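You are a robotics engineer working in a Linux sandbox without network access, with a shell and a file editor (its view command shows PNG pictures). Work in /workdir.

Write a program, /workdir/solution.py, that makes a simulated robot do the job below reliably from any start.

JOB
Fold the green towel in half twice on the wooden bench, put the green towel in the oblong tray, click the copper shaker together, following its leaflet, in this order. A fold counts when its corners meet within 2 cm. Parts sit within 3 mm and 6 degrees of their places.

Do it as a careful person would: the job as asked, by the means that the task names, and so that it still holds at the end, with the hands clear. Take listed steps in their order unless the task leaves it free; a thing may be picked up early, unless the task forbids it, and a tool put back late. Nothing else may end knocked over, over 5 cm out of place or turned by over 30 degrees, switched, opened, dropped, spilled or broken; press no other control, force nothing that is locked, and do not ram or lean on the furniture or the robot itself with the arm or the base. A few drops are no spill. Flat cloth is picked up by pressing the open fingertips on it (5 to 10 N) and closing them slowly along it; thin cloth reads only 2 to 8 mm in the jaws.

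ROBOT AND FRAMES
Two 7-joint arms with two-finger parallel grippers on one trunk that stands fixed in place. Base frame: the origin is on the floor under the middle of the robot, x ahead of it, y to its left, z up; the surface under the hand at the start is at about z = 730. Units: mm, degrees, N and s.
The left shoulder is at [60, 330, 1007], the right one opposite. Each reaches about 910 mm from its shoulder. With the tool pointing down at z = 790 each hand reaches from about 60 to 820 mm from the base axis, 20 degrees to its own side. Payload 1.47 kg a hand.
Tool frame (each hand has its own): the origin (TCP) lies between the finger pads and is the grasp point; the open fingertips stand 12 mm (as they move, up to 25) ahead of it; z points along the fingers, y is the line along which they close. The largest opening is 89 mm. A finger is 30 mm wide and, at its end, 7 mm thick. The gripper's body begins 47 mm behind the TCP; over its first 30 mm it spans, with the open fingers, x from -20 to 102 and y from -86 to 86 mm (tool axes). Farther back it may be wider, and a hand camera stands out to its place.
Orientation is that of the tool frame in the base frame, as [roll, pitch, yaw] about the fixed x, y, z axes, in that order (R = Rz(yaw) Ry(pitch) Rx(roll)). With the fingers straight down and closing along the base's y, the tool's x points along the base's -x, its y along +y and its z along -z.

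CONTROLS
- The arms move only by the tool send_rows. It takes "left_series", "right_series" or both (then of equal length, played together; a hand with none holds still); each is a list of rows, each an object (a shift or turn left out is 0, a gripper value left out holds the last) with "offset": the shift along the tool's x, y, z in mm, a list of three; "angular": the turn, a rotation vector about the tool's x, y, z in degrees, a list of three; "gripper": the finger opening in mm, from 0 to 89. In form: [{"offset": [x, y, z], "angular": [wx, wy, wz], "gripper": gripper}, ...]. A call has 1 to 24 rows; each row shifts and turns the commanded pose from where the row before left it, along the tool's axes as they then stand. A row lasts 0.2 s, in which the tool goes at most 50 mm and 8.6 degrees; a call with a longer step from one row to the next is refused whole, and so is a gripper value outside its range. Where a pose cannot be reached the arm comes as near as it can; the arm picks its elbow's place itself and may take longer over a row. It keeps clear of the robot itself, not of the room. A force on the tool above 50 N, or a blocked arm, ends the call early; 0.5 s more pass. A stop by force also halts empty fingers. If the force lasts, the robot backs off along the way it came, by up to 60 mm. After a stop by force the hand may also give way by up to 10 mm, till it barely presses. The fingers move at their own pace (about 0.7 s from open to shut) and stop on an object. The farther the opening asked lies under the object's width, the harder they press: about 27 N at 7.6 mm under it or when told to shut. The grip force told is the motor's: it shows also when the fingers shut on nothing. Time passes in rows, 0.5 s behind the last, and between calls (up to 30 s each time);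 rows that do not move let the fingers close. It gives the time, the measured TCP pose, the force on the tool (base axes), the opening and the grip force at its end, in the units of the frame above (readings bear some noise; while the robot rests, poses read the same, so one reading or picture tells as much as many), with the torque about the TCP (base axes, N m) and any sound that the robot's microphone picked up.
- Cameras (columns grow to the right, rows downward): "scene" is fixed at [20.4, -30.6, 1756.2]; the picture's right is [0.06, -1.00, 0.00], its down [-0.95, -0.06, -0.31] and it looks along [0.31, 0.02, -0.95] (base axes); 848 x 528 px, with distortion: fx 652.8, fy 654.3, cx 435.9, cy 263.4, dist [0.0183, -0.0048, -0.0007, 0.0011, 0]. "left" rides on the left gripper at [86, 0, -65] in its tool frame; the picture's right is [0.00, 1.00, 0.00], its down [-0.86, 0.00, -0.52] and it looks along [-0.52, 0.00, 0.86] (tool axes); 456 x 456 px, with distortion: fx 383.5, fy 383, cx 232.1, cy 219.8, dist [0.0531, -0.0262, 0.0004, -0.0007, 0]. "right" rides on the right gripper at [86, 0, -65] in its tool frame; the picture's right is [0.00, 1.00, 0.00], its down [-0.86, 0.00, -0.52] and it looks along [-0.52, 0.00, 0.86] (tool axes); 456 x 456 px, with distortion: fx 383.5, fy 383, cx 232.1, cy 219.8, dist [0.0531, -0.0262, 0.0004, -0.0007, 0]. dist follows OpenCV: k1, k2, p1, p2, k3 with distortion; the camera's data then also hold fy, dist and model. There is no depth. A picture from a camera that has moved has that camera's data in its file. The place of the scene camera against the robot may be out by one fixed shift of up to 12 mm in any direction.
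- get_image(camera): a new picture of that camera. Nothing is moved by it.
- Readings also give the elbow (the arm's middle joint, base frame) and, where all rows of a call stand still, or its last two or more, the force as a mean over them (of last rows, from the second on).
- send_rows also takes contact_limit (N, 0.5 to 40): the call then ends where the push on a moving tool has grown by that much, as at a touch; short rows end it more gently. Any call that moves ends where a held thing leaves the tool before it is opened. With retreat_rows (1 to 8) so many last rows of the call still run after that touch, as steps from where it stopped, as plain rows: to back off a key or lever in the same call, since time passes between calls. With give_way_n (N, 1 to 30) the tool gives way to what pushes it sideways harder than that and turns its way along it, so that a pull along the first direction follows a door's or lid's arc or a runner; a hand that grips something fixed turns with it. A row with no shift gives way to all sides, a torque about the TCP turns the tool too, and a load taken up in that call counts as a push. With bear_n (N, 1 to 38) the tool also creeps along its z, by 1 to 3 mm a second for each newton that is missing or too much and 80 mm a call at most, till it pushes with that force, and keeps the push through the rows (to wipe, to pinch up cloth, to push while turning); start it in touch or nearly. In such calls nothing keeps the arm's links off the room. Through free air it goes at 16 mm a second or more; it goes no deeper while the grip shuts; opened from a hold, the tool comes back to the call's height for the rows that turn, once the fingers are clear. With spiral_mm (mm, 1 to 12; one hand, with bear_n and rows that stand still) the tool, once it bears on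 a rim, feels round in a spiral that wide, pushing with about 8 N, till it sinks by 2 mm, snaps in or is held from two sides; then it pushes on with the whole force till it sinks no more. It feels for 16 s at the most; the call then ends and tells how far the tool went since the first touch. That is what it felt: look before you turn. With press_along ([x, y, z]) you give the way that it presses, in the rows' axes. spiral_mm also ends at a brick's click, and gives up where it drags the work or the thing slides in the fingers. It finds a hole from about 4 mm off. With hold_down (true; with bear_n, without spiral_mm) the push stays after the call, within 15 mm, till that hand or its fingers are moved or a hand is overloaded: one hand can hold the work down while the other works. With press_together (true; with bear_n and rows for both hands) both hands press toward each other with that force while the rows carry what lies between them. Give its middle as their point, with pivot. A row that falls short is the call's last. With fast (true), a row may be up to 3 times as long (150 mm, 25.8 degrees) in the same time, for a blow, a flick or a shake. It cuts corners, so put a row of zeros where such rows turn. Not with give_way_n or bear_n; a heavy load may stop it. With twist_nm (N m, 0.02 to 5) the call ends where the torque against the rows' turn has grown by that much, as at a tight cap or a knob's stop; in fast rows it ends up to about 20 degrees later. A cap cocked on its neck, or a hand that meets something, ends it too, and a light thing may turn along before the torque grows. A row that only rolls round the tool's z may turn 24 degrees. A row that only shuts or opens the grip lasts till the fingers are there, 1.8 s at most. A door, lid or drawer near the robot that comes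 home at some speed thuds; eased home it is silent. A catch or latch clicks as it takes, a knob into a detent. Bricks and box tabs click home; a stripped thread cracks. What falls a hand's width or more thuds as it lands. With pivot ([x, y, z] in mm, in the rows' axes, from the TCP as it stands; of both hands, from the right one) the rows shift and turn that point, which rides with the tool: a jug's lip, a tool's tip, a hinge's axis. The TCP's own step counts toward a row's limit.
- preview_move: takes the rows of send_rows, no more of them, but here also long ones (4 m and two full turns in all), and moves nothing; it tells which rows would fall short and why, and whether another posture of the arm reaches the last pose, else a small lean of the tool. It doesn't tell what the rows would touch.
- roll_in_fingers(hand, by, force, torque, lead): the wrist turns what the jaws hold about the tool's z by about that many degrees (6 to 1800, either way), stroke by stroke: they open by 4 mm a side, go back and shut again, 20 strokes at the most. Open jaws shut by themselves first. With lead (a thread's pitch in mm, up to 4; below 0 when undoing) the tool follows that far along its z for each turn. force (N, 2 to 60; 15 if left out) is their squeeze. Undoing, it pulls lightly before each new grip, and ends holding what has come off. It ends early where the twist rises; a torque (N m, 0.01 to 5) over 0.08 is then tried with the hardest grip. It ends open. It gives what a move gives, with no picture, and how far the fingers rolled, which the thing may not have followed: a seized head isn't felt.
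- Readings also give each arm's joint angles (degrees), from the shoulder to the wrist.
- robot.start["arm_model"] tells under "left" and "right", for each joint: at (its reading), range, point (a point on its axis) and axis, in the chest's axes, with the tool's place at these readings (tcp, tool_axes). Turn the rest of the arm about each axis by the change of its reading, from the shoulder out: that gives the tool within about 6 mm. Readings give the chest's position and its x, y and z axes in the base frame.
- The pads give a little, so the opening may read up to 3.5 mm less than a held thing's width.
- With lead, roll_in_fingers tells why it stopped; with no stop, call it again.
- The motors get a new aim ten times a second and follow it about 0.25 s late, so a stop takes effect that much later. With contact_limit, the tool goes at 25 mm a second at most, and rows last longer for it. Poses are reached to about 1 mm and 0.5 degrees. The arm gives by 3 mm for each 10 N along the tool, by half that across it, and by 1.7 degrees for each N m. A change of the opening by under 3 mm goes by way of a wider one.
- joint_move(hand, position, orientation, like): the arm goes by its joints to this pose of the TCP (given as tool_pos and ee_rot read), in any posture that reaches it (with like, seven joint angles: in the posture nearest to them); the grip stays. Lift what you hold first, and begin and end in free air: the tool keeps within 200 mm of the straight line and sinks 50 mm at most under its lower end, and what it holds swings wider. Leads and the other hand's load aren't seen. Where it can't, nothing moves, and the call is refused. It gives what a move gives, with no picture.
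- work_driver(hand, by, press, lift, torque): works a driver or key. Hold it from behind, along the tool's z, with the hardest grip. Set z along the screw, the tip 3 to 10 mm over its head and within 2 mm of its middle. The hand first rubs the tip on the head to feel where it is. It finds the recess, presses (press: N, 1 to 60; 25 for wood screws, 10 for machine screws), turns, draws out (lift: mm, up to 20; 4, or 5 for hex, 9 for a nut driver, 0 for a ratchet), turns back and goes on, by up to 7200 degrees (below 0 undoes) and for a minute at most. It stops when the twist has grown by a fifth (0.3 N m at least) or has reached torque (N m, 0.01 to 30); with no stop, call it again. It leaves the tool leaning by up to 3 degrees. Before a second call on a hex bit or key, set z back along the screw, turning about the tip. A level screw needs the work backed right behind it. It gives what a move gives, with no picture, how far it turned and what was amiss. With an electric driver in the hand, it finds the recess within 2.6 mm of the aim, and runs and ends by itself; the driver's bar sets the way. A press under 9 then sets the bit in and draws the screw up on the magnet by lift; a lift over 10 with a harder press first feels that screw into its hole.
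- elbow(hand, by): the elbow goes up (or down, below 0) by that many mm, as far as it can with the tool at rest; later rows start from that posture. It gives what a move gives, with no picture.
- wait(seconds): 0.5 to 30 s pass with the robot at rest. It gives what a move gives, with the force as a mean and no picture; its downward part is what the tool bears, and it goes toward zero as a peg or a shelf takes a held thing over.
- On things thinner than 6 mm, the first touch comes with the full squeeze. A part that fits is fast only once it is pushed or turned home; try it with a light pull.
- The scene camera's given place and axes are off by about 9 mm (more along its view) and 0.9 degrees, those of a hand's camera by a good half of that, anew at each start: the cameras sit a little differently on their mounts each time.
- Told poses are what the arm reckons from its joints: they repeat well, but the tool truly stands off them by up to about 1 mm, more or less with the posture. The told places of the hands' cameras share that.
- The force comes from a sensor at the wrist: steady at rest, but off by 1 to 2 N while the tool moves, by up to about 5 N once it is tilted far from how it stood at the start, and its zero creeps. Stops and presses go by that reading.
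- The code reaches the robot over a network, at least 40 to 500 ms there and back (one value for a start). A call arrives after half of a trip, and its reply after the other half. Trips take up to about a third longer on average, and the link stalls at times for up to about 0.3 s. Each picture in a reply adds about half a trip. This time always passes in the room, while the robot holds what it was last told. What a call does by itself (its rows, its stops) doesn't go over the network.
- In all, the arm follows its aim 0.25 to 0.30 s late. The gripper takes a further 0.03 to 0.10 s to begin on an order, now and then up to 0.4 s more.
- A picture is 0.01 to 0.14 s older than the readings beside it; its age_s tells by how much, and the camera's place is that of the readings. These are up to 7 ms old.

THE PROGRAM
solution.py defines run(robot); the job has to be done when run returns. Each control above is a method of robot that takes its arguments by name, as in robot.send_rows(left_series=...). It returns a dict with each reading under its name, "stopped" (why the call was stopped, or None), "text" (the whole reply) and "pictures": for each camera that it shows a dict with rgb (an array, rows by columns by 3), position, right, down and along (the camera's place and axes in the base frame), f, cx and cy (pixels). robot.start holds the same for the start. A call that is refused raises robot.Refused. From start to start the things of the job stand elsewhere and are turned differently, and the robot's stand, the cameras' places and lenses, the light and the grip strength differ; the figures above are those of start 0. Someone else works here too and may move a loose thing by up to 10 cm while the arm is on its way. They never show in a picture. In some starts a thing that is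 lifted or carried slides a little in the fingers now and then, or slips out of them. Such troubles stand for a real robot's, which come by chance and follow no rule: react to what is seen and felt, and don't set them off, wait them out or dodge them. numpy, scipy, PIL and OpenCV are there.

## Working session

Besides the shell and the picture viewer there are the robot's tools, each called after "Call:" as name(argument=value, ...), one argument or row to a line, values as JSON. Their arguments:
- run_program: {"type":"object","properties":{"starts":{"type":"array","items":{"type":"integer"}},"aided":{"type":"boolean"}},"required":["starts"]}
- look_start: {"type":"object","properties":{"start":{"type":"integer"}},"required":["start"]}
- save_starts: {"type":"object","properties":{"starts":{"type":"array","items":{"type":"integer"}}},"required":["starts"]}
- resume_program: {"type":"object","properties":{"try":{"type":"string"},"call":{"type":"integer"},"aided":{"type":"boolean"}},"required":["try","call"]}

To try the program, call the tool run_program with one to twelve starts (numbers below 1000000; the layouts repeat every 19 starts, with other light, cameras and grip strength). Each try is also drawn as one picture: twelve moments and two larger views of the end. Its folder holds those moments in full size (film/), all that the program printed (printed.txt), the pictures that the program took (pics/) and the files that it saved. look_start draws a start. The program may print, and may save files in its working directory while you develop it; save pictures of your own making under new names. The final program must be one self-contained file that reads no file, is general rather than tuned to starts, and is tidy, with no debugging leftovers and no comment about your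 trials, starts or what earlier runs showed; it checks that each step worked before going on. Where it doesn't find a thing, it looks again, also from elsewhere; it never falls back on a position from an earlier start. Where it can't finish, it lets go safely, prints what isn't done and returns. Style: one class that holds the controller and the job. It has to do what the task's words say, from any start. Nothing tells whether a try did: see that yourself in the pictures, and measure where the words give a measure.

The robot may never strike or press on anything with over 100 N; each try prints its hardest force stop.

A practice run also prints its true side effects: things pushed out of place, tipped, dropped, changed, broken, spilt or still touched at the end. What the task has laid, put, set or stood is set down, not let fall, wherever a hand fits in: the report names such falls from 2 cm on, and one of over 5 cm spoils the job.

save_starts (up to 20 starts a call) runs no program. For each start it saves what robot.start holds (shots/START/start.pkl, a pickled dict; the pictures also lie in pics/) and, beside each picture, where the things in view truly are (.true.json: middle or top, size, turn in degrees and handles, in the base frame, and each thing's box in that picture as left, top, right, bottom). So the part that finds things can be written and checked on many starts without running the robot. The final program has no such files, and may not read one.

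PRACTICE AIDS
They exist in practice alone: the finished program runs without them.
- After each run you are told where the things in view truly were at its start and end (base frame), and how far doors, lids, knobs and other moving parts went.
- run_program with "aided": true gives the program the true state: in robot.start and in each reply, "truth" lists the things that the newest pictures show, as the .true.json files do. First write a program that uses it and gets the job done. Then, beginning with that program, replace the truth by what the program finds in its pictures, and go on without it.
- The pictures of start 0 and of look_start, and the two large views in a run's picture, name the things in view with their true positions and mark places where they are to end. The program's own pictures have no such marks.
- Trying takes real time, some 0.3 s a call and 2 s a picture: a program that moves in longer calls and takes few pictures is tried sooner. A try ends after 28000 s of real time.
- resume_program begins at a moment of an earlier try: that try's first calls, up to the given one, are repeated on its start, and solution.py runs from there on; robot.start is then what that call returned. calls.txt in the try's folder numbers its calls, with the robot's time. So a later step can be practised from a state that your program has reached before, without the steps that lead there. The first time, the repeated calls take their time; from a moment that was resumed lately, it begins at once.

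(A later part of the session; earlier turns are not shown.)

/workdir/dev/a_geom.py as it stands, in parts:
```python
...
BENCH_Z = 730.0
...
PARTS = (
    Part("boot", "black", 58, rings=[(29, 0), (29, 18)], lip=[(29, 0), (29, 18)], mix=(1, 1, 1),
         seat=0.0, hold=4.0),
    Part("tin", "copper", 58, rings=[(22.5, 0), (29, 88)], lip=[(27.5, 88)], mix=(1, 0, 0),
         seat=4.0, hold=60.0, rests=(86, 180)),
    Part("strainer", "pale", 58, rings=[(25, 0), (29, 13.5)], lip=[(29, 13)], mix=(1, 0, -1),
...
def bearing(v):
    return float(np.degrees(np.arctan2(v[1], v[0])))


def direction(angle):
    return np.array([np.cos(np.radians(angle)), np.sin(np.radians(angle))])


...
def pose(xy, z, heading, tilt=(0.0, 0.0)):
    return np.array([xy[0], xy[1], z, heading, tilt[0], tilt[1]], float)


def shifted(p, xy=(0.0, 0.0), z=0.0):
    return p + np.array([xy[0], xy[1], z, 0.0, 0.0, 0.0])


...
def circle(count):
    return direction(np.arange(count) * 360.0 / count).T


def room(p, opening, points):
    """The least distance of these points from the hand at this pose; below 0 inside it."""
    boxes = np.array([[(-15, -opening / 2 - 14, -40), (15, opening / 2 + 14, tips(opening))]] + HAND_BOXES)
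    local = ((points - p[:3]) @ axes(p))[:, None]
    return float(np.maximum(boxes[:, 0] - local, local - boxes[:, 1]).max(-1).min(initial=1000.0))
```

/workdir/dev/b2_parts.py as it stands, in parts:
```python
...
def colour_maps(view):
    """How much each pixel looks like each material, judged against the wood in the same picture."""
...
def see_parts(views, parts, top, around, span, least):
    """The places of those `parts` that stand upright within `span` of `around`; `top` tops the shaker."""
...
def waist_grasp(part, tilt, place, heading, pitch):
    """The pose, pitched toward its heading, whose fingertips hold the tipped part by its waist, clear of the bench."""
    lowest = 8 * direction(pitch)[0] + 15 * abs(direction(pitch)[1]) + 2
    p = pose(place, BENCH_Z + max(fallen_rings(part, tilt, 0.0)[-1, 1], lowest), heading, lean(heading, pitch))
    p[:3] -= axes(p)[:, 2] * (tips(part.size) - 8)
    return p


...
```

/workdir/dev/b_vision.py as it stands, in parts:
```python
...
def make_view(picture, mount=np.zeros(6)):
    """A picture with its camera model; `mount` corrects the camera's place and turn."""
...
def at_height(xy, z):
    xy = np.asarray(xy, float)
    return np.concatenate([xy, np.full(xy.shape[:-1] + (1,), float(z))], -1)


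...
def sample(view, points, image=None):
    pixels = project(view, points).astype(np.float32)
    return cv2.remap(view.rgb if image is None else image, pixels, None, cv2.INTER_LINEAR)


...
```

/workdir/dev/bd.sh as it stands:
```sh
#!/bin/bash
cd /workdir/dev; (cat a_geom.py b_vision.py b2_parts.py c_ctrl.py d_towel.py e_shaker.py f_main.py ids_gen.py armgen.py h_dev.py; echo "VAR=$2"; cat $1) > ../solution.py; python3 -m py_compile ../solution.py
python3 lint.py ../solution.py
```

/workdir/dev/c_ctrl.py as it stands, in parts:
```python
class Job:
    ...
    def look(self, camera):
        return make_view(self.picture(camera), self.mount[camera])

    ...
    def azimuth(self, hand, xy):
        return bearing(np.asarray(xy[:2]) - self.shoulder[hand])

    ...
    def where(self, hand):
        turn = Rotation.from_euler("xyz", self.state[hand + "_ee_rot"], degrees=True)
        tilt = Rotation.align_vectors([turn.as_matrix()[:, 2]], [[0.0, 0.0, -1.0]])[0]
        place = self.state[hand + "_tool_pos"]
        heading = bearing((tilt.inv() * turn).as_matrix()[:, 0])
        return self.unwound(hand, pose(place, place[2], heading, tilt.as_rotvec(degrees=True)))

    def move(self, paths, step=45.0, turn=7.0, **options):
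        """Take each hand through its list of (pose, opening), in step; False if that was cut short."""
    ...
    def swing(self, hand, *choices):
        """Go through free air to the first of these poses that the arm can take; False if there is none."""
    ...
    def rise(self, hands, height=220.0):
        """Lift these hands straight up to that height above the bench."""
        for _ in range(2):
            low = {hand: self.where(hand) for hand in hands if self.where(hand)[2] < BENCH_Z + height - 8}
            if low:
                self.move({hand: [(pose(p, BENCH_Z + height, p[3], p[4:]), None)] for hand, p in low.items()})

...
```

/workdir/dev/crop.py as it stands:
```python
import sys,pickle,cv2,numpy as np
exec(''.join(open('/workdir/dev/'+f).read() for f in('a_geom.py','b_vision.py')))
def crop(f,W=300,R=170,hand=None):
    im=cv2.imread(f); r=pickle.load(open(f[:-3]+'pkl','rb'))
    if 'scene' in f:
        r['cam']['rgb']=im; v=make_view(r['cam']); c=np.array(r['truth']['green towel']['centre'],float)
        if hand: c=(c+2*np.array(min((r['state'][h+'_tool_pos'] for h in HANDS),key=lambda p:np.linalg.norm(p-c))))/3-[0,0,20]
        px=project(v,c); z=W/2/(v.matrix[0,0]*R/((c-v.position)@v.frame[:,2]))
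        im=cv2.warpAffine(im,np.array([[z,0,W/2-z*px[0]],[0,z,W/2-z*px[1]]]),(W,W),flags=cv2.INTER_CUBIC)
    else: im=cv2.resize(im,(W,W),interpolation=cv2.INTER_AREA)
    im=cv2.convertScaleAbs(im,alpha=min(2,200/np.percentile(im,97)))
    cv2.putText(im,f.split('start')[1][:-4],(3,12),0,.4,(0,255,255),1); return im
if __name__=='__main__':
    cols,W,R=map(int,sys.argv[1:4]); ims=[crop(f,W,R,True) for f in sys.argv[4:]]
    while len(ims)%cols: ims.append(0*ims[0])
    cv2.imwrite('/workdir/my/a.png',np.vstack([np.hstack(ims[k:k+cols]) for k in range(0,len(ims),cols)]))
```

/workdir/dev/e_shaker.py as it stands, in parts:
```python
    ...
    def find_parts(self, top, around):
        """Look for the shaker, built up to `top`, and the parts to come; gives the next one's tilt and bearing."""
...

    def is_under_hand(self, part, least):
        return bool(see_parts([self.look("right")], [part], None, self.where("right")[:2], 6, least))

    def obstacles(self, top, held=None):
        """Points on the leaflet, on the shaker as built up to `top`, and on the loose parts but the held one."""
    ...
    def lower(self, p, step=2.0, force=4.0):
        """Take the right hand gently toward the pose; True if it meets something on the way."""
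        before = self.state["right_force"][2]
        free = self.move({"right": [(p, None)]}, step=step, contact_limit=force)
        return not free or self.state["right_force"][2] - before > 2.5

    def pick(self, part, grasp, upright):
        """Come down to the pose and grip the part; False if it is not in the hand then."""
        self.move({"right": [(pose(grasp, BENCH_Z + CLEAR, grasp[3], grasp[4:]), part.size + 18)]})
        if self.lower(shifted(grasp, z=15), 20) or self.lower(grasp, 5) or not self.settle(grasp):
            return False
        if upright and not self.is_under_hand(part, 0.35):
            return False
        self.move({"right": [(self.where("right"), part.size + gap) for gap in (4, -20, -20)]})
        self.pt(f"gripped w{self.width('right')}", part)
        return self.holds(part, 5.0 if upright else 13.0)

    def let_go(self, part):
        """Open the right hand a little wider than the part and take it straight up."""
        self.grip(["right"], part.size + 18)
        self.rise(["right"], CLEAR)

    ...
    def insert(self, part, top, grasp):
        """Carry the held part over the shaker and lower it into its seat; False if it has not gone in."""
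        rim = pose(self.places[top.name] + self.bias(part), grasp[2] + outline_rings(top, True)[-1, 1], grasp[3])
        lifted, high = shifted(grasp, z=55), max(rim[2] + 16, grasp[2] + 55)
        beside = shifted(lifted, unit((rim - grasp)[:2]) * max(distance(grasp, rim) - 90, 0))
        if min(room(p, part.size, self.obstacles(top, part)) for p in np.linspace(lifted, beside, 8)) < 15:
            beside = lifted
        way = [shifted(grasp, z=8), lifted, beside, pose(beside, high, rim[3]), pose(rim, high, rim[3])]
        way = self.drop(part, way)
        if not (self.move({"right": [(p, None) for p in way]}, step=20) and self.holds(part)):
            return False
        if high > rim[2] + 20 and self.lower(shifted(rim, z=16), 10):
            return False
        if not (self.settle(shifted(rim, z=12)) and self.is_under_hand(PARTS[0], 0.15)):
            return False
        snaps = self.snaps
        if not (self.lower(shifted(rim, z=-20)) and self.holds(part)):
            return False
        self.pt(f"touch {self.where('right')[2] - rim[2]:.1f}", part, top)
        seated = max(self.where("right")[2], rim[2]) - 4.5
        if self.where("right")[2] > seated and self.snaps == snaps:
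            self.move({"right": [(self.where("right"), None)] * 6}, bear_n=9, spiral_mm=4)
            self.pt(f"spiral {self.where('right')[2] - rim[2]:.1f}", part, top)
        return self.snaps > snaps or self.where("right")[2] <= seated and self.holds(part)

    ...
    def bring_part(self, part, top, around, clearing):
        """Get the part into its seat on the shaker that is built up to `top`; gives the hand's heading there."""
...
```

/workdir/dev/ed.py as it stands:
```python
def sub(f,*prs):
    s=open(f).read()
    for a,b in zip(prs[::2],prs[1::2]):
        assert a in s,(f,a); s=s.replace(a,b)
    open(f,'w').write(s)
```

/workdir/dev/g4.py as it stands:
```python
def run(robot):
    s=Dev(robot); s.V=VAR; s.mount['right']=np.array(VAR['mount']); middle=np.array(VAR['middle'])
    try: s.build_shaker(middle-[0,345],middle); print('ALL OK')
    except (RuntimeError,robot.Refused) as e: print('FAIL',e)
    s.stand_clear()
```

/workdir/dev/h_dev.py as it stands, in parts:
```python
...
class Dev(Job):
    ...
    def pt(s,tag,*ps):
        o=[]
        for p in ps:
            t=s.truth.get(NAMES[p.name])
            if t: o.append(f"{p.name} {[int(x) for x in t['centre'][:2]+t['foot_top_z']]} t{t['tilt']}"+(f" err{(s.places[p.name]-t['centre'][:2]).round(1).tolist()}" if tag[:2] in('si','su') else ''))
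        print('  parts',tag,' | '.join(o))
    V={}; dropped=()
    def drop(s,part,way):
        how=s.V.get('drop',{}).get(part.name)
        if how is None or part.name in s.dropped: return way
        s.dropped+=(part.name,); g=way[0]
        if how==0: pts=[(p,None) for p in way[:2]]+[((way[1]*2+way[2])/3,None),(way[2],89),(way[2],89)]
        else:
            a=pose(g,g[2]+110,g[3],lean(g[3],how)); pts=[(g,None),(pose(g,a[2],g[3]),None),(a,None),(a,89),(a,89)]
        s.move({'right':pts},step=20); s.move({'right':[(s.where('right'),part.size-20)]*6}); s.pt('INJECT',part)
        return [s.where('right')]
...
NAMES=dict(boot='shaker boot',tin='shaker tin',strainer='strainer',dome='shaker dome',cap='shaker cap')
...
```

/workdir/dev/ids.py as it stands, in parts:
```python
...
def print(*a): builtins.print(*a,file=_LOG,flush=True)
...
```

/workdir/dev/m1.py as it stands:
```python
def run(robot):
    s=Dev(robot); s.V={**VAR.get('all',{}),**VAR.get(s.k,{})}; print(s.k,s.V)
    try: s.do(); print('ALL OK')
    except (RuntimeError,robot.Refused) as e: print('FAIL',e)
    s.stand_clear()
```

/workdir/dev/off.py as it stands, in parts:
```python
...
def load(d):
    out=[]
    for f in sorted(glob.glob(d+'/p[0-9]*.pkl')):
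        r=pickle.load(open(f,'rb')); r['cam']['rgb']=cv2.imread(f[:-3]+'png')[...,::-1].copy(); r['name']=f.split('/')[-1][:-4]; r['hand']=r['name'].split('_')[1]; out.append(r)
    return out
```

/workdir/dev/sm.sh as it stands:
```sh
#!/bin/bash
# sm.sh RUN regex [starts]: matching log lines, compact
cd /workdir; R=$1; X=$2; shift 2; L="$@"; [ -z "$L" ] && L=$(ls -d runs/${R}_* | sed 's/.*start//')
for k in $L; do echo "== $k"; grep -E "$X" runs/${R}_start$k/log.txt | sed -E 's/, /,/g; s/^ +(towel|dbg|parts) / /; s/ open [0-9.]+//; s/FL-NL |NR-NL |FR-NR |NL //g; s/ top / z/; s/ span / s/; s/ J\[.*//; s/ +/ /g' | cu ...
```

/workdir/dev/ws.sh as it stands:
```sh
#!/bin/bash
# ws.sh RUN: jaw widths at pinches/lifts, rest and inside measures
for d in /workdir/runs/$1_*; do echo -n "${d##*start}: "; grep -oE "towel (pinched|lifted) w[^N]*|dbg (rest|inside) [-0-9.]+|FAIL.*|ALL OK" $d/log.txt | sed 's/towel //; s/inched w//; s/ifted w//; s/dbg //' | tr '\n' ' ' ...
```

```bash
cd /workdir; grep -A4 -E "gripped" runs/030_start18/log.txt | grep -B1 '!!' | sed 's/, /,/g' | cut -c1-330 | head -24; grep -A5 "gripped w56.4" runs/030_start18/log.txt | cut -c1-150
```

```text
#20 [drop<insert]  t=281.5 r [569.0,-190.0,928.6] [0,0,-50] F[-0.5,-0.5,-0.9] w88.7 g0.0 J[15,0,-3,134,-111,10,119] M[0.04,-0.13,0.03]
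    !! heard: thud
--
#39 [stand_aside<bring_part]  t=325.1 r [492.4,62.9,823.6] [42,0,0] F[-0.1,0.3,-0.1] w37.6 g0.0 J[52,31,-11,99,7,50,-5] M[-0.06,-0.01,0.0]
    !! stopped in row 2 (right hand): the held thing left the tool; the commanded pose is now the measured one
--
#62 [lower<stand_aside]  t=387.2 r [493.5,64.2,775.3] [42,48,-53] F[-0.9,0.1,-1.5] w54.7 g21.9 J[63,60,-22,128,3,-75,20] M[0.14,-0.17,-0.07]
    !! stopped in row 17 (right hand): the force on the tool changed by as much as was asked; the commanded pose now lies on the row's line,as far along as the tool got
--
#92 [insert<bring_part]  t=450.2 r [532.1,1.5,867.4] [34,0,0] F[0.7,-0.7,0.2] w37.6 g0.0 J[35,26,0,99,0,55,2] M[0.05,0.09,-0.02]
    !! stopped in row 10 (right hand): the held thing left the tool; the commanded pose is now the measured one
--
#252 [drop<insert]  t=802.8 r [433.6,-206.6,870.9] [10,10,-59] F[-0.2,-0.3,-1.1] w88.7 g0.0 J[-2,17,33,174,23,-71,-6] M[0.02,-0.12,0.01]
    !! heard: thud,thud,thud,thud
  parts gripped w56.4 tin [503, 73, 730, 818] t0
#92 [insert<bring_part]  t=450.2 r [532.1, 1.5, 867.4] [34, 0, 0] F[0.7, -0.7, 0.2] w37.6 g0.0 J[35, 26, 0, 99, 0, 55, 2] M[0.05, 0.09, -0.02]
    !! stopped in row 10 (right hand): the held thing left the tool; the commanded pose is now the measured one
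#93 [grip<let_go]  t=452.1 r [531.2, 3.0, 867.2] [34, 0, 0] F[-0.3, 0.1, 0.1] w75.6 g0.0 J[35, 26, 1, 99, 0, 55, 2] M[-0.02, -0.02, -0.01]
#94 [rise<let_go]  t=453.4 r [530.7, 2.5, 914.7] [34, 0, 0] F[-0.2, 0.0, -0.1] w75.6 g0.1 J[34, 23, 1, 96, 0, 61, 2] M[0.0, -0.01, 0.0]
#95 [rise<view_from_above]  t=454.6 r [530.5, 2.9, 949.5] [34, 0, 0] F[-0.4, -0.2, -0.4] w75.6 g0.2 J[34, 21, 1, 92, 0, 66, 2] M[0.04, -0.04, -0.01]
```

```bash
cd /workdir; grep -A9 -m1 "gripped w57.2 strainer" runs/030_start18/log.txt | sed 's/ J\[.*//; s/, /,/g' | cut -c1-200;  grep -A3 -m1 "gripped w55.3" runs/030_start18/log.txt | sed 's/ J\[.*//; s/, /,/g' | cut -c1-200
```

```text
  parts gripped w57.2 strainer [491,63,730,744] t0
#191 [insert<bring_part]  t=672.9 r [623.2,-221.6,867.1] [4,0,0] F[0.0,-0.1,-0.2] w57.2 g22.3
#192 [insert<bring_part]  t=674.5 r [647.2,-275.1,866.8] [4,0,0] F[0.0,0.1,-0.3] w57.2 g22.3
#193 [settle<insert]  t=675.7 r [646.6,-274.5,862.5] [4,0,0] F[-0.3,0.0,-0.1] w57.2 g22.0
#194 [settle<insert]  t=676.8 r [645.8,-275.4,862.8] [4,0,0] F[-0.3,0.0,0.0] w57.2 g21.1
#195 PIC p052_right is_under_hand<insert
   dbg boot [ 651.3 -269.9] 0.13
#196 [put_back<bring_part]  t=682.5 r [490.7,62.9,887.2] [4,0,0] F[-0.1,0.0,-0.2] w57.2 g21.8
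#197 [lower<put_back]  t=687.9 r [489.5,62.3,778.3] [4,0,0] F[-0.2,0.2,-0.2] w57.2 g22.2
#198 [lower<put_back]  t=691.1 r [489.9,62.6,759.4] [4,0,0] F[0.0,0.1,0.6] w57.2 g22.5
  parts gripped w55.3 tin [559,-195,717,797] t86
#38 [stand_aside<bring_part]  t=324.0 r [493.0,63.7,823.5] [42,0,0] F[0.2,0.4,0.0] w54.3 g1.6
#39 [stand_aside<bring_part]  t=325.1 r [492.4,62.9,823.6] [42,0,0] F[-0.1,0.3,-0.1] w37.6 g0.0
    !! stopped in row 2 (right hand): the held thing left the tool; the commanded pose is now the measured one
```

```bash
cd /workdir; for d in runs/02[38]_* runs/030*; do grep -A1 -E "PIC.*is_under_hand<(insert|press)" $d/log.txt | grep "dbg boot" | awk '{printf "%s ",$NF}'; echo -n "| "; done; echo; F=$(grep -E "PIC.*is_under_hand<(insert|press)" runs/030_start18/log.txt | awk '{print "runs/030_start18/"$3".png"}'); G=$(grep -E "PIC.*is_under_hand<(insert|press)" runs/028_start6/log.txt | awk '{print "runs/028_start6/"$3".png"}' | sed -n '6p;8p;9p;11p'); python3 dev/crop.py 4 280 170 $F $G
```

```text
| | | | | | 0.51 0.5 | | 0.5 0.51 | 0.51 0.47 0.49 0.49 | | 0.46 0.48 0.23 0.21 0.2 0.29 0.24 0.23 0.35 0.36 0.35 0.34 0.31 0.36 0.34 0.32 0.25 0.38 0.36 | 0.51 0.5 0.49 0.5 0.5 0.5 | 0.39 0.39 0.51 0.19 0.23 0.22 0.44 0.3 0.25 0.38 0.39 0.35 0.42 | 0.49 0.13 0.29 0.43 | 
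```

View /workdir/my/a.png

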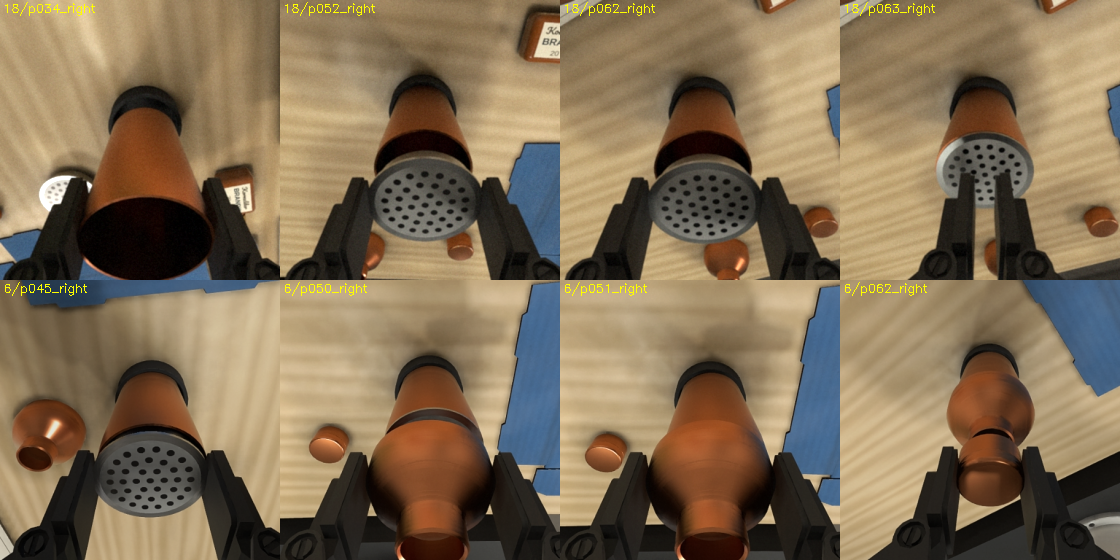

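```bash
cd /workdir; cat > /tmp/bt.py <<'E'
import sys,glob,pickle,cv2,numpy as np,collections
exec(''.join(open('/workdir/dev/'+f).read() for f in('a_geom.py','b_vision.py','b2_parts.py')))
R=collections.defaultdict(list)
for f in sorted(glob.glob('/workdir/runs/0[2-9][0-9]_*/p[0-9]*right.pkl')):
    r=pickle.load(open(f,'rb'))
    if r.get('tag','') not in('is_under_hand<insert','is_under_hand<press_home') or r['truth']['shaker tin']['centre'][2]<785 and r['state']['right_tool_pos'][2]<825: continue
    r['cam']['rgb']=cv2.imread(f[:-3]+'png')[...,::-1]; v=make_view(r['cam'],r['mount']); p=np.array(r['state']['right_tool_pos'][:2]); c=colour_maps(v)['black']
    def sc(p):
        wall=p+29*direction(bearing(v.position[:2]-p)+np.arange(-60,61,10)).T
        return sample(v,at_height(wall,BENCH_Z+12)[None],c).mean()
    R[0].append(sc(p))
    for d in (10,20,35): R[d]+=[sc(p+d*u) for u in circle(8)]
for k in R: print(k,len(R[k]),np.percentile(R[k],[0,5,25,50,95,100]).round(2))
E
python3 /tmp/bt.py
```

```text
0 48 [0.72 0.85 0.92 0.97 1.   1.  ]
10 384 [0.   0.   0.22 0.34 0.87 1.  ]
20 384 [0.   0.   0.08 0.15 0.38 0.53]
35 384 [0.   0.   0.   0.08 0.23 0.32]
```

```bash
cd /workdir/dev; python3 - <<'E'
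from ed import sub
sub('e_shaker.py','''    def is_under_hand(self, part, least):
        return bool(see_parts([self.look("right")], [part], None, self.where("right")[:2], 6, least))
''','''    def is_between_fingers(self, part):
        return bool(see_parts([self.look("right")], [part], None, self.where("right")[:2], 6, 0.35))

    def is_over_shaker(self):
        """Whether the boot's black wall shows where it must if the shaker stands under the right hand."""
        view, here = self.look("right"), self.where("right")
        wall = here[:2] + PARTS[0].size / 2 * direction(here[3] + np.arange(-60, 61, 10)).T
        return sample(view, at_height(wall, BENCH_Z + 12)[None], colour_maps(view)["black"]).mean() > 0.45
''','self.is_under_hand(part, 0.35)','self.is_between_fingers(part)','self.is_under_hand(PARTS[0], 0.15)','self.is_over_shaker()')
sub('h_dev.py','    def drop(s,part,way):','''    def bring_part(s,part,top,around,clearing):
        n=s.V.get('tip',{}).get(part.name,0)
        if n:
            if not {part.name,top.name}<=set(s.places): s.find_parts(top,around)
            pts=s.obstacles(top,part); here=s.places[part.name]; out=s.azimuth('right',here); spot=clearing+[0,-70]; az=s.azimuth('right',spot)
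            g=max((waist_grasp(part,0,here,h,-28) for h in out+np.arange(-120,121,15)),key=lambda p:min(room(p,part.size+18,pts),20)-abs(p[3]-out)/30)
            for i in range(n):
                s.rise(['right']); s.swing('right',pose(g,950,g[3],g[4:])); r=waist_grasp(part,(100,180)[i],spot,az,72)
                if s.pick(part,g,False):
                    s.move({'right':[(p,None) for p in(shifted(g,z=8),pose(g,900,g[3]),pose(r,900,az),shifted(r,z=40))]},step=20); s.lower(shifted(r,z=-15),3,3)
                s.let_go(part); s.pt('INJECT',part); g=waist_grasp(part,91,np.array(s.truth[NAMES[part.name]]['centre'][:2]),az,-21)
            s.places={}
        return super().bring_part(part,top,around,clearing)
    def drop(s,part,way):''')
E
V="{10:dict(tip=dict(dome=1)),1:dict(tip=dict(cap=2)),7:dict(tip=dict(cap=1)),16:dict(tip=dict(tin=2))}"; ./bd.sh m1.py "{6:dict(tip=dict(tin=2))}"; python3 mock.py 6 028; grep -cE "INJECT" /tmp/mock/log.txt; ./bd.sh m1.py "$V"
```

```text
mock calls 307
2
```

Call:
run_program(
  starts=[10,17,1,7,14,16],
  aided=true,
)

```text
start 10: the program ran to its end; ended at 118 s after 55 calls; force stops 1, the hardest at 50 N; side effects: none; picture: runs/031_start10/film.png
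truly, at the start (base frame, mm): green towel middle [451.0, 96.0, 731.0], its own corners [[603.0, 313.0, 731.0], [307.0, 310.0, 734.0], [302.0, -111.0, 731.0], [602.0, -110.0, 732.0]], 100% lying open; wooden bench top [549.0, -201.0, 730.0], turned 90.0 degrees; tray top [432.0, 408.0, 734.0], turned -91.0 degrees; shaker boot middle [479.0, -192.0, 739.0], turned -111.0 degrees; shaker tin middle [436.0, -315.0, 774.0], turned -77.0 degrees; strainer middle [346.0, -190.0, 737.0], turned 67.0 degrees; shaker dome middle [568.0, -259.0, 751.0], turned -180.0 degrees; shaker cap middle [281.0, -282.0, 739.0], turned -101.0 degrees; blue box inner wall middle [428.0, -401.0, 731.0], turned to 0.0 degrees (shut 90.0, open 0.0); blue box wall top middle [428.0, -428.0, 731.0], turned to -0.0 degrees (shut 90.0, open 0.0); blue box front wall middle [428.0, -455.0, 731.0], turned to -0.0 degrees (shut 90.0, open 0.0); blue box right front ear middle [313.0, -454.0, 731.0], turned to -0.0 degrees (shut 90.0, open 0.0); shaker leaflet middle [752.0, -120.0, 863.0], turned -90.0 degrees; brandy middle [612.0, -380.0, 739.0], turned -90.0 degrees; blue box left front ear middle [544.0, -454.0, 731.0], turned to -0.0 degrees (shut 90.0, open 0.0); oblong tray middle [432.0, 408.0, 740.0], turned -91.0 degrees
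truly, at the end (base frame, mm): green towel middle [367.0, 77.0, 734.0], its own corners [[319.0, 273.0, 744.0], [299.0, 289.0, 731.0], [303.0, -129.0, 731.0], [312.0, -123.0, 740.0]], 49% lying open; wooden bench top [549.0, -201.0, 730.0], turned 90.0 degrees; tray top [328.0, 390.0, 735.0], turned -125.0 degrees; shaker boot middle [479.0, -192.0, 739.0], turned -111.0 degrees; shaker tin middle [436.0, -315.0, 774.0], turned -77.0 degrees; strainer middle [346.0, -190.0, 737.0], turned 67.0 degrees; shaker dome middle [568.0, -259.0, 751.0], turned -180.0 degrees; shaker cap middle [281.0, -282.0, 739.0], turned -101.0 degrees; blue box right front ear middle [313.0, -454.0, 731.0], turned to -0.0 degrees (shut 90.0, open 0.0); oblong tray middle [328.0, 390.0, 741.0], turned -125.0 degrees; blue box right side middle [313.0, -566.0, 731.0], turned to 0.0 degrees (shut 90.0, open 0.0); blue box front wall middle [428.0, -455.0, 731.0], turned to -0.0 degrees (shut 90.0, open 0.0); blue box wall top middle [428.0, -428.0, 731.0], turned to -0.0 degrees (shut 90.0, open 0.0); blue box inner wall middle [428.0, -401.0, 731.0], turned to 0.0 degrees (shut 90.0, open 0.0); ring handle middle [405.0, 630.0, 760.0], turned 90.0 degrees; blue box middle [428.0, -566.0, 731.0], turned -180.0 degrees
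truly, parts that move: blue box inner wall turns from 90 (shut) to 0 (open) degrees: 0 at the start, 0 to 0 on the way, 0 at the end; blue box wall top turns from 90 (shut) to 0 (open) degrees: -0 at the start, -0 to -0 on the way, -0 at the end; blue box front wall turns from 90 (shut) to 0 (open) degrees: -0 at the start, -0 to -0 on the way, -0 at the end; blue box right front ear turns from 90 (shut) to 0 (open) degrees: -0 at the start, -0 to -0 on the way, -0 at the end; blue box left front ear turns from 90 (shut) to 0 (open) degrees: -0 at the start, -0 to -0 on the way, -0 at the end; blue box right side turns from 90 (shut) to 0 (open) degrees: 0 at the start, 0 to 0 on the way, 0 at the end; blue box right back ear turns from 90 (shut) to 0 (open) degrees: 0 at the start, 0 to 0 on the way, 0 at the end; blue box back wall turns from 90 (shut) to 0 (open) degrees: -0 at the start, -0 to -0 on the way, -0 at the end

start 17: the program ran to its end; ended at 459 s after 256 calls; force stops 0; side effects: none; picture: runs/031_start17/film.png
truly, at the start (base frame, mm): green towel middle [568.0, -44.0, 731.0], its own corners [[721.0, 174.0, 731.0], [421.0, 170.0, 731.0], [422.0, -253.0, 731.0], [722.0, -248.0, 732.0]], 100% lying open; wooden bench top [699.0, -301.0, 730.0], turned 90.0 degrees; tray top [625.0, 328.0, 734.0], turned -89.0 degrees; shaker boot middle [447.0, -424.0, 739.0], turned -21.0 degrees; shaker tin middle [736.0, -310.0, 774.0], turned 73.0 degrees; strainer middle [454.0, -289.0, 737.0], turned -71.0 degrees; shaker dome middle [568.0, -296.0, 751.0], turned -158.0 degrees; shaker cap middle [533.0, -380.0, 739.0], turned 162.0 degrees; blue box right front ear middle [462.0, -554.0, 731.0], turned to -0.0 degrees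 (shut 90.0, open 0.0); blue box inner wall middle [578.0, -501.0, 731.0], turned to 0.0 degrees (shut 90.0, open 0.0); blue box wall top middle [578.0, -528.0, 731.0], turned to -0.0 degrees (shut 90.0, open 0.0); blue box front wall middle [578.0, -556.0, 731.0], turned to -0.0 degrees (shut 90.0, open 0.0); oblong tray middle [625.0, 328.0, 740.0], turned -89.0 degrees; blue box right side middle [462.0, -666.0, 731.0], turned to 0.0 degrees (shut 90.0, open 0.0); blue box left front ear middle [694.0, -554.0, 731.0], turned to -0.0 degrees (shut 90.0, open 0.0); blue box middle [578.0, -666.0, 731.0], turned 180.0 degrees
truly, at the end (base frame, mm): green towel middle [624.0, 321.0, 745.0], its own corners [[531.0, 253.0, 738.0], [532.0, 231.0, 743.0], [533.0, 271.0, 743.0], [527.0, 269.0, 739.0]], 26% lying open; wooden bench top [699.0, -301.0, 730.0], turned 90.0 degrees; tray top [625.0, 328.0, 734.0], turned -89.0 degrees; shaker boot middle [450.0, -425.0, 739.0], turned -21.0 degrees; shaker tin middle [450.0, -425.0, 778.0], turned 73.0 degrees; shaker dome middle [450.0, -425.0, 833.0], turned -158.0 degrees; shaker cap middle [451.0, -426.0, 854.0], turned 163.0 degrees; blue box right front ear middle [462.0, -554.0, 731.0], turned to -0.0 degrees (shut 90.0, open 0.0); ring handle middle [555.0, 530.0, 760.0], turned 90.0 degrees; blue box right side middle [462.0, -666.0, 731.0], turned to 0.0 degrees (shut 90.0, open 0.0); blue box inner wall middle [578.0, -501.0, 731.0], turned to 0.0 degrees (shut 90.0, open 0.0); cover ring middle [555.0, 605.0, 736.0], turned 90.0 degrees; blue box wall top middle [578.0, -528.0, 731.0], turned to -0.0 degrees (shut 90.0, open 0.0); blue box front wall middle [578.0, -556.0, 731.0], turned to -0.0 degrees (shut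 90.0, open 0.0)
truly, parts that move: blue box right front ear turns from 90 (shut) to 0 (open) degrees: -0 at the start, -0 to -0 on the way, -0 at the end; blue box inner wall turns from 90 (shut) to 0 (open) degrees: 0 at the start, 0 to 0 on the way, 0 at the end; blue box wall top turns from 90 (shut) to 0 (open) degrees: -0 at the start, -0 to -0 on the way, -0 at the end; blue box front wall turns from 90 (shut) to 0 (open) degrees: -0 at the start, -0 to -0 on the way, -0 at the end; blue box right side turns from 90 (shut) to 0 (open) degrees: 0 at the start, 0 to 0 on the way, 0 at the end; blue box left front ear turns from 90 (shut) to 0 (open) degrees: -0 at the start, -0 to -0 on the way, -0 at the end; blue box left side turns from 90 (shut) to 0 (open) degrees: 0 at the start, 0 to 0 on the way, 0 at the end; blue box right back ear turns from 90 (shut) to 0 (open) degrees: 0 at the start, 0 to 0 on the way, 0 at the end

start 1: the program ran to its end; ended at 1096 s after 548 calls; force stops 0; side effects: none; picture: runs/031_start1/film.png
truly, at the start (base frame, mm): green towel middle [537.0, 39.0, 731.0], its own corners [[690.0, 255.0, 731.0], [390.0, 253.0, 731.0], [390.0, -170.0, 731.0], [690.0, -166.0, 732.0]], 100% lying open; wooden bench top [649.0, -251.0, 730.0], turned 90.0 degrees; tray top [541.0, 354.0, 734.0], turned -89.0 degrees; shaker boot middle [499.0, -354.0, 739.0], turned -81.0 degrees; shaker tin middle [654.0, -279.0, 774.0], turned 81.0 degrees; strainer middle [495.0, -266.0, 737.0], turned -4.0 degrees; shaker dome middle [405.0, -267.0, 751.0], turned -80.0 degrees; shaker cap middle [381.0, -362.0, 739.0], turned -176.0 degrees; blue box inner wall middle [528.0, -451.0, 731.0], turned to 0.0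 degrees (shut 90.0, open 0.0); blue box wall top middle [528.0, -478.0, 731.0], turned to -0.0 degrees (shut 90.0, open 0.0); blue box front wall middle [528.0, -505.0, 731.0], turned to -0.0 degrees (shut 90.0, open 0.0); blue box right front ear middle [413.0, -504.0, 731.0], turned to -0.0 degrees (shut 90.0, open 0.0); brandy middle [712.0, -429.0, 739.0], turned -90.0 degrees; blue box left front ear middle [644.0, -504.0, 731.0], turned to -0.0 degrees (shut 90.0, open 0.0); oblong tray middle [541.0, 354.0, 740.0], turned -89.0 degrees; curacao middle [712.0, -534.0, 739.0], turned -90.0 degrees
truly, at the end (base frame, mm): green towel middle [540.0, 354.0, 741.0], its own corners [[434.0, 291.0, 737.0], [436.0, 294.0, 735.0], [441.0, 292.0, 742.0], [435.0, 291.0, 738.0]], 24% lying open; wooden bench top [649.0, -251.0, 730.0], turned 90.0 degrees; tray top [541.0, 354.0, 734.0], turned -89.0 degrees; shaker boot middle [501.0, -354.0, 739.0], turned -80.0 degrees; shaker tin middle [502.0, -354.0, 778.0], turned 80.0 degrees; strainer middle [502.0, -354.0, 817.0], turned -5.0 degrees; shaker dome middle [502.0, -354.0, 833.0], turned -80.0 degrees; shaker cap middle [610.0, -72.0, 739.0], turned 167.0 degrees; blue box right front ear middle [413.0, -504.0, 731.0], turned to -0.0 degrees (shut 90.0, open 0.0); blue box right side middle [413.0, -616.0, 731.0], turned to 0.0 degrees (shut 90.0, open 0.0); ring handle middle [505.0, 580.0, 760.0], turned 90.0 degrees; blue box inner wall middle [528.0, -451.0, 731.0], turned to 0.0 degrees (shut 90.0, open 0.0); oblong tray middle [541.0, 354.0, 740.0], turned -89.0 degrees; cover ring middle [505.0, 655.0, 736.0], turned 90.0 degrees; green shot cup middle [590.0, 580.0, 758.0], turned 90.0 degrees
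truly, parts that move: blue box inner wall turns from 90 (shut) to 0 (open) degrees: 0 at the start, 0 to 0 on the way, 0 at the end; blue box wall top turns from 90 (shut) to 0 (open) degrees: -0 at the start, -0 to -0 on the way, -0 at the end; blue box front wall turns from 90 (shut) to 0 (open) degrees: -0 at the start, -0 to -0 on the way, -0 at the end; blue box right front ear turns from 90 (shut) to 0 (open) degrees: -0 at the start, -0 to -0 on the way, -0 at the end; blue box left front ear turns from 90 (shut) to 0 (open) degrees: -0 at the start, -0 to -0 on the way, -0 at the end; blue box right side turns from 90 (shut) to 0 (open) degrees: 0 at the start, 0 to 0 on the way, 0 at the end; blue box left side turns from 90 (shut) to 0 (open) degrees: 0 at the start, 0 to 0 on the way, 0 at the end; blue box right back ear turns from 90 (shut) to 0 (open) degrees: 0 at the start, 0 to 0 on the way, 0 at the end

start 7: the program ran to its end; ended at 1234 s after 558 calls; force stops 0; side effects: pressed on wood bench with the arm or base; picture: runs/031_start7/film.png
truly, at the start (base frame, mm): green towel middle [520.0, 128.0, 731.0], its own corners [[692.0, 332.0, 731.0], [393.0, 355.0, 731.0], [356.0, -66.0, 731.0], [654.0, -89.0, 732.0]], 100% lying open; wooden bench top [599.0, -151.0, 730.0], turned 90.0 degrees; shaker boot middle [495.0, -143.0, 739.0], turned -98.0 degrees; shaker tin middle [571.0, -295.0, 774.0], turned -179.0 degrees; strainer middle [394.0, -156.0, 737.0], turned -144.0 degrees; shaker dome middle [632.0, -202.0, 751.0], turned 68.0 degrees; shaker cap middle [486.0, -279.0, 739.0], turned -117.0 degrees; blue box inner wall middle [478.0, -351.0, 731.0], turned to 0.0 degrees (shut 90.0, open 0.0);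 blue box wall top middle [478.0, -378.0, 731.0], turned to -0.0 degrees (shut 90.0, open 0.0); blue box front wall middle [478.0, -405.0, 731.0], turned to -0.0 degrees (shut 90.0, open 0.0); blue box right front ear middle [363.0, -404.0, 731.0], turned to -0.0 degrees (shut 90.0, open 0.0); shaker leaflet middle [802.0, -70.0, 863.0], turned -90.0 degrees; blue box left front ear middle [594.0, -404.0, 731.0], turned to -0.0 degrees (shut 90.0, open 0.0); brandy middle [662.0, -329.0, 739.0], turned -90.0 degrees; oblong tray middle [474.0, 460.0, 740.0], turned -91.0 degrees; blue box middle [478.0, -516.0, 731.0], turned -180.0 degrees
truly, at the end (base frame, mm): green towel middle [476.0, 464.0, 740.0], its own corners [[369.0, 401.0, 736.0], [373.0, 399.0, 735.0], [383.0, 397.0, 744.0], [371.0, 397.0, 738.0]], 25% lying open; wooden bench top [599.0, -151.0, 730.0], turned 90.0 degrees; tray top [474.0, 460.0, 734.0], turned -91.0 degrees; shaker boot middle [496.0, -143.0, 739.0], turned -98.0 degrees; shaker tin middle [497.0, -143.0, 778.0], turned -179.0 degrees; strainer middle [497.0, -144.0, 817.0], turned -145.0 degrees; shaker dome middle [497.0, -143.0, 833.0], turned 67.0 degrees; shaker cap middle [521.0, 135.0, 739.0], turned -46.0 degrees; blue box right side middle [363.0, -516.0, 731.0], turned to 0.0 degrees (shut 90.0, open 0.0); blue box right front ear middle [363.0, -404.0, 731.0], turned to -0.0 degrees (shut 90.0, open 0.0); blue box right back ear middle [363.0, -626.0, 731.0], turned to 0.0 degrees (shut 90.0, open 0.0); oblong tray middle [474.0, 460.0, 740.0], turned -91.0 degrees; blue box middle [478.0, -516.0, 731.0], turned -180.0 degrees; blue box front wall middle [478.0, -405.0, 731.0], turned to -0.0 degrees (shut 90.0, open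 0.0); blue box wall top middle [478.0, -378.0, 731.0], turned to -0.0 degrees (shut 90.0, open 0.0); blue box inner wall middle [478.0, -351.0, 731.0], turned to 0.0 degrees (shut 90.0, open 0.0)
truly, parts that move: blue box inner wall turns from 90 (shut) to 0 (open) degrees: 0 at the start, 0 to 0 on the way, 0 at the end; blue box wall top turns from 90 (shut) to 0 (open) degrees: -0 at the start, -0 to -0 on the way, -0 at the end; blue box front wall turns from 90 (shut) to 0 (open) degrees: -0 at the start, -0 to -0 on the way, -0 at the end; blue box right front ear turns from 90 (shut) to 0 (open) degrees: -0 at the start, -0 to -0 on the way, -0 at the end; blue box left front ear turns from 90 (shut) to 0 (open) degrees: -0 at the start, -0 to -0 on the way, -0 at the end; blue box right side turns from 90 (shut) to 0 (open) degrees: 0 at the start, 0 to 0 on the way, 0 at the end; blue box right back ear turns from 90 (shut) to 0 (open) degrees: 0 at the start, 0 to 0 on the way, 0 at the end; blue box back wall turns from 90 (shut) to 0 (open) degrees: -0 at the start, -0 to -0 on the way, -0 at the end

start 14: the program ran to its end; ended at 451 s after 230 calls; force stops 0; side effects: none; picture: runs/031_start14/film.png
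truly, at the start (base frame, mm): green towel middle [457.0, 92.0, 731.0], its own corners [[616.0, 305.0, 731.0], [316.0, 311.0, 731.0], [305.0, -112.0, 731.0], [604.0, -117.0, 732.0]], 100% lying open; wooden bench top [549.0, -201.0, 730.0], turned 90.0 degrees; tray top [491.0, 415.0, 734.0], turned -89.0 degrees; shaker boot middle [418.0, -222.0, 739.0], turned -20.0 degrees; shaker tin middle [519.0, -294.0, 774.0], turned 166.0 degrees; strainer middle [425.0, -321.0, 737.0], turned 69.0 degrees; shaker dome middle [523.0, -195.0, 751.0], turned -98.0 degrees; shaker cap middle [303.0, -345.0, 739.0], turned -48.0 degrees; blue box inner wall middle [428.0, -401.0, 731.0], turned to 0.0 degrees (shut 90.0, open 0.0); blue box wall top middle [428.0, -428.0, 731.0], turned to -0.0 degrees (shut 90.0, open 0.0); blue box front wall middle [428.0, -455.0, 731.0], turned to -0.0 degrees (shut 90.0, open 0.0); blue box right front ear middle [313.0, -454.0, 731.0], turned to -0.0 degrees (shut 90.0, open 0.0); blue box left front ear middle [544.0, -454.0, 731.0], turned to -0.0 degrees (shut 90.0, open 0.0); brandy middle [612.0, -380.0, 739.0], turned -90.0 degrees
truly, at the end (base frame, mm): green towel middle [487.0, 415.0, 744.0], its own corners [[382.0, 344.0, 741.0], [391.0, 348.0, 735.0], [389.0, 356.0, 745.0], [381.0, 355.0, 738.0]], 24% lying open; wooden bench top [549.0, -201.0, 730.0], turned 90.0 degrees; tray top [491.0, 415.0, 734.0], turned -89.0 degrees; shaker boot middle [421.0, -221.0, 739.0], turned -20.0 degrees; shaker tin middle [422.0, -221.0, 778.0], turned 166.0 degrees; shaker dome middle [422.0, -221.0, 833.0], turned -98.0 degrees; shaker cap middle [422.0, -221.0, 853.0], turned -48.0 degrees; blue box right front ear middle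 [313.0, -454.0, 731.0], turned to -0.0 degrees (shut 90.0, open 0.0); blue box right side middle [313.0, -566.0, 731.0], turned to 0.0 degrees (shut 90.0, open 0.0); blue box front wall middle [428.0, -455.0, 731.0], turned to -0.0 degrees (shut 90.0, open 0.0); blue box wall top middle [428.0, -428.0, 731.0], turned to -0.0 degrees (shut 90.0, open 0.0); blue box inner wall middle [428.0, -401.0, 731.0], turned to 0.0 degrees (shut 90.0, open 0.0); ring handle middle [405.0, 630.0, 760.0], turned 90.0 degrees; blue box middle [428.0, -566.0, 731.0], turned -180.0 degrees; oblong tray middle [491.0, 415.0, 740.0], turned -89.0 degrees; blue box right back ear middle [313.0, -676.0, 731.0], turned to 0.0 degrees (shut 90.0, open 0.0)
truly, parts that move: blue box inner wall turns from 90 (shut) to 0 (open) degrees: 0 at the start, 0 to 0 on the way, 0 at the end; blue box wall top turns from 90 (shut) to 0 (open) degrees: -0 at the start, -0 to -0 on the way, -0 at the end; blue box front wall turns from 90 (shut) to 0 (open) degrees: -0 at the start, -0 to -0 on the way, -0 at the end; blue box right front ear turns from 90 (shut) to 0 (open) degrees: -0 at the start, -0 to -0 on the way, -0 at the end; blue box left front ear turns from 90 (shut) to 0 (open) degrees: -0 at the start, -0 to -0 on the way, -0 at the end; blue box right side turns from 90 (shut) to 0 (open) degrees: 0 at the start, 0 to 0 on the way, 0 at the end; blue box left side turns from 90 (shut) to 0 (open) degrees: 0 at the start, 0 to 0 on the way, 0 at the end; blue box back wall turns from 90 (shut) to 0 (open) degrees: -0 at the start, -0 to -0 on the way, -0 at the end

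start 16: the program ran to its end; ended at 715 s after 321 calls; force stops 0; side effects: none; picture: runs/031_start16/film.png
truly, at the start (base frame, mm): green towel middle [505.0, 129.0, 731.0], its own corners [[662.0, 344.0, 731.0], [362.0, 347.0, 731.0], [354.0, -76.0, 731.0], [654.0, -79.0, 732.0]], 100% lying open; wooden bench top [599.0, -151.0, 730.0], turned 90.0 degrees; shaker boot middle [472.0, -175.0, 739.0], turned 39.0 degrees; shaker tin middle [456.0, -278.0, 774.0], turned 164.0 degrees; strainer middle [360.0, -131.0, 737.0], turned -27.0 degrees; shaker dome middle [626.0, -163.0, 751.0], turned 150.0 degrees; shaker cap middle [634.0, -247.0, 739.0], turned -128.0 degrees; brandy middle [662.0, -329.0, 739.0], turned -90.0 degrees; blue box left front ear middle [594.0, -404.0, 731.0], turned to -0.0 degrees (shut 90.0, open 0.0); blue box inner wall middle [478.0, -351.0, 731.0], turned to 0.0 degrees (shut 90.0, open 0.0); blue box wall top middle [478.0, -378.0, 731.0], turned to -0.0 degrees (shut 90.0, open 0.0); curacao middle [662.0, -434.0, 739.0], turned -90.0 degrees; blue box front wall middle [478.0, -405.0, 731.0], turned to -0.0 degrees (shut 90.0, open 0.0); shaker leaflet middle [799.0, -35.0, 863.0], turned -90.0 degrees; blue box left side middle [594.0, -516.0, 731.0], turned to 0.0 degrees (shut 90.0, open 0.0); blue box right front ear middle [363.0, -404.0, 731.0], turned to -0.0 degrees (shut 90.0, open 0.0)
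truly, at the end (base frame, mm): green towel middle [556.0, 454.0, 741.0], its own corners [[453.0, 389.0, 737.0], [454.0, 393.0, 735.0], [454.0, 390.0, 742.0], [454.0, 386.0, 738.0]], 25% lying open; wooden bench top [599.0, -151.0, 730.0], turned 90.0 degrees; tray top [550.0, 451.0, 734.0], turned -90.0 degrees; shaker boot middle [474.0, -174.0, 739.0], turned 40.0 degrees; shaker tin middle [475.0, -173.0, 778.0], turned -164.0 degrees; shaker dome middle [475.0, -173.0, 833.0], turned 149.0 degrees; shaker cap middle [475.0, -173.0, 853.0], turned -127.0 degrees; blue box right side middle [363.0, -516.0, 731.0], turned to 0.0 degrees (shut 90.0, open 0.0); blue box right front ear middle [363.0, -404.0, 731.0], turned to -0.0 degrees (shut 90.0, open 0.0); blue box right back ear middle [363.0, -626.0, 731.0], turned to 0.0 degrees (shut 90.0, open 0.0); blue box middle [478.0, -516.0, 731.0], turned -180.0 degrees; blue box front wall middle [478.0, -405.0, 731.0], turned to -0.0 degrees (shut 90.0, open 0.0); blue box wall top middle [478.0, -378.0, 731.0], turned to -0.0 degrees (shut 90.0, open 0.0); blue box inner wall middle [478.0, -351.0, 731.0], turned to 0.0 degrees (shut 90.0, open 0.0); ring handle middle [455.0, 680.0, 760.0], turned 90.0 degrees; blue box back wall middle [478.0, -627.0, 731.0], turned to -0.0 degrees (shut 90.0, open 0.0)
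truly, parts that move: blue box left front ear turns from 90 (shut) to 0 (open) degrees: -0 at the start, -0 to -0 on the way, -0 at the end; blue box inner wall turns from 90 (shut) to 0 (open) degrees: 0 at the start, 0 to 0 on the way, 0 at the end; blue box wall top turns from 90 (shut) to 0 (open) degrees: -0 at the start, -0 to -0 on the way, -0 at the end; blue box front wall turns from 90 (shut) to 0 (open) degrees: -0 at the start, -0 to -0 on the way, -0 at the end; blue box left side turns from 90 (shut) to 0 (open) degrees: 0 at the start, 0 to 0 on the way, 0 at the end; blue box right front ear turns from 90 (shut) to 0 (open) degrees: -0 at the start, -0 to -0 on the way, -0 at the end; blue box right side turns from 90 (shut) to 0 (open) degrees: 0 at the start, 0 to 0 on the way, 0 at the end; blue box right back ear turns from 90 (shut) to 0 (open) degrees: 0 at the start, 0 to 0 on the way, 0 at the end
```

```bash
cd /workdir; dev/ws.sh 031; W=100 dev/sm.sh 031 'towel (FOLD|TRAY)'
```

```text
1: p[3.2, 2.9] p[6.4] rest 999 p[6.4] l6.4 inside -15.27 FAIL the cap does not go into its place 
10: p[2.8, 2.8] FAIL the corners of the first fold do not meet 
14: p[2.8, 2.8] p[7.1] rest 999 p[3.7] l3.7 inside 274.9 p[6.5] l4.7 inside -15.65 ALL OK 
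16: p[3.5, 4.0] p[6.4] rest 999 p[5.1] l5.1 inside -19.7 ALL OK 
17: p[3.4, 2.7] p[8.4] rest 999 p[10.3] l10.3 inside 273.71 p[11.8] l11.8 inside 276.61 p[12.5] l12.5 inside 278.31 p[12.5] l11.8 inside 0.21 ALL OK 
7: p[4.0, 4.0] p[11.2] p[10.0] p[4.8] rest 999 p[6.4] l6.0 inside -17.5 FAIL the cap does not go into its place 
== 1
 FOLD1 [369,234,731] [-7,-2,4] [4,-422,0] [0,5,6] z745 s422 422
 FOLD2 [371,236,731] [-7,-1,1] [-6,-8,7] [1,6,-4] z754 s12 10
 TRAY [436,294,735] [-2,-3,2] [5,-2,7] [-6,-1,-4] z770 s9 7
== 10
 FOLD1 [299,289,731] [20,-16,13] [4,-418,0] [9,6,9] z756 s418 418
== 14
 FOLD1 [281,297,731] [-10,2,11] [-3,-418,0] [-10,7,6] z747 s420 420
 FOLD2 [286,303,731] [-13,2,1] [0,1,9] [-7,8,-7] z754 s15 13
 TRAY [404,48,731] [-2,-14,1] [0,-1,9] [-7,-5,-7] z767 s15 14
 TRAY [391,348,735] [-9,-4,6] [-2,8,10] [-8,-1,-7] z789 s14 14
== 16
 FOLD1 [352,346,731] [-7,-3,5] [-5,-423,0] [-1,7,6] z746 s423 423
 FOLD2 [354,337,731] [-6,-2,1] [-4,0,8] [-8,-2,-6] z759 s12 12
 TRAY [454,393,735] [-1,-4,2] [0,-3,7] [0,-4,-4] z774 s8 7
== 17
 FOLD1 [415,169,731] [-5,1,6] [4,-421,0] [-5,6,6] z746 s422 422
 FOLD2 [429,185,731] [-6,1,1] [6,1,10] [-6,5,-6] z749 s15 12
 TRAY [525,-35,731] [0,-6,2] [0,5,11] [-5,-5,-7] z754 s14 11
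 TRAY [527,-36,731] [-1,-6,2] [0,4,10] [-6,-3,-6] z755 s13 10
 TRAY [531,-41,731] [-1,-6,1] [1,2,8] [-6,-2,-5] z760 s11 8
 TRAY [532,231,743] [-1,22,-5] [1,40,0] [-6,-2,-4] z774 s40 40
== 7
 FOLD1 [376,346,731] [-8,0,7] [-29,-421,0] [-4,6,6] z746 s422 422
 FOLD2 [374,339,731] [-8,0,1] [-12,-15,8] [-1,13,-7] z748 s21 19
 TRAY [373,399,735] [-4,2,1] [10,-2,9] [-12,0,-6] z770 s17 15
```

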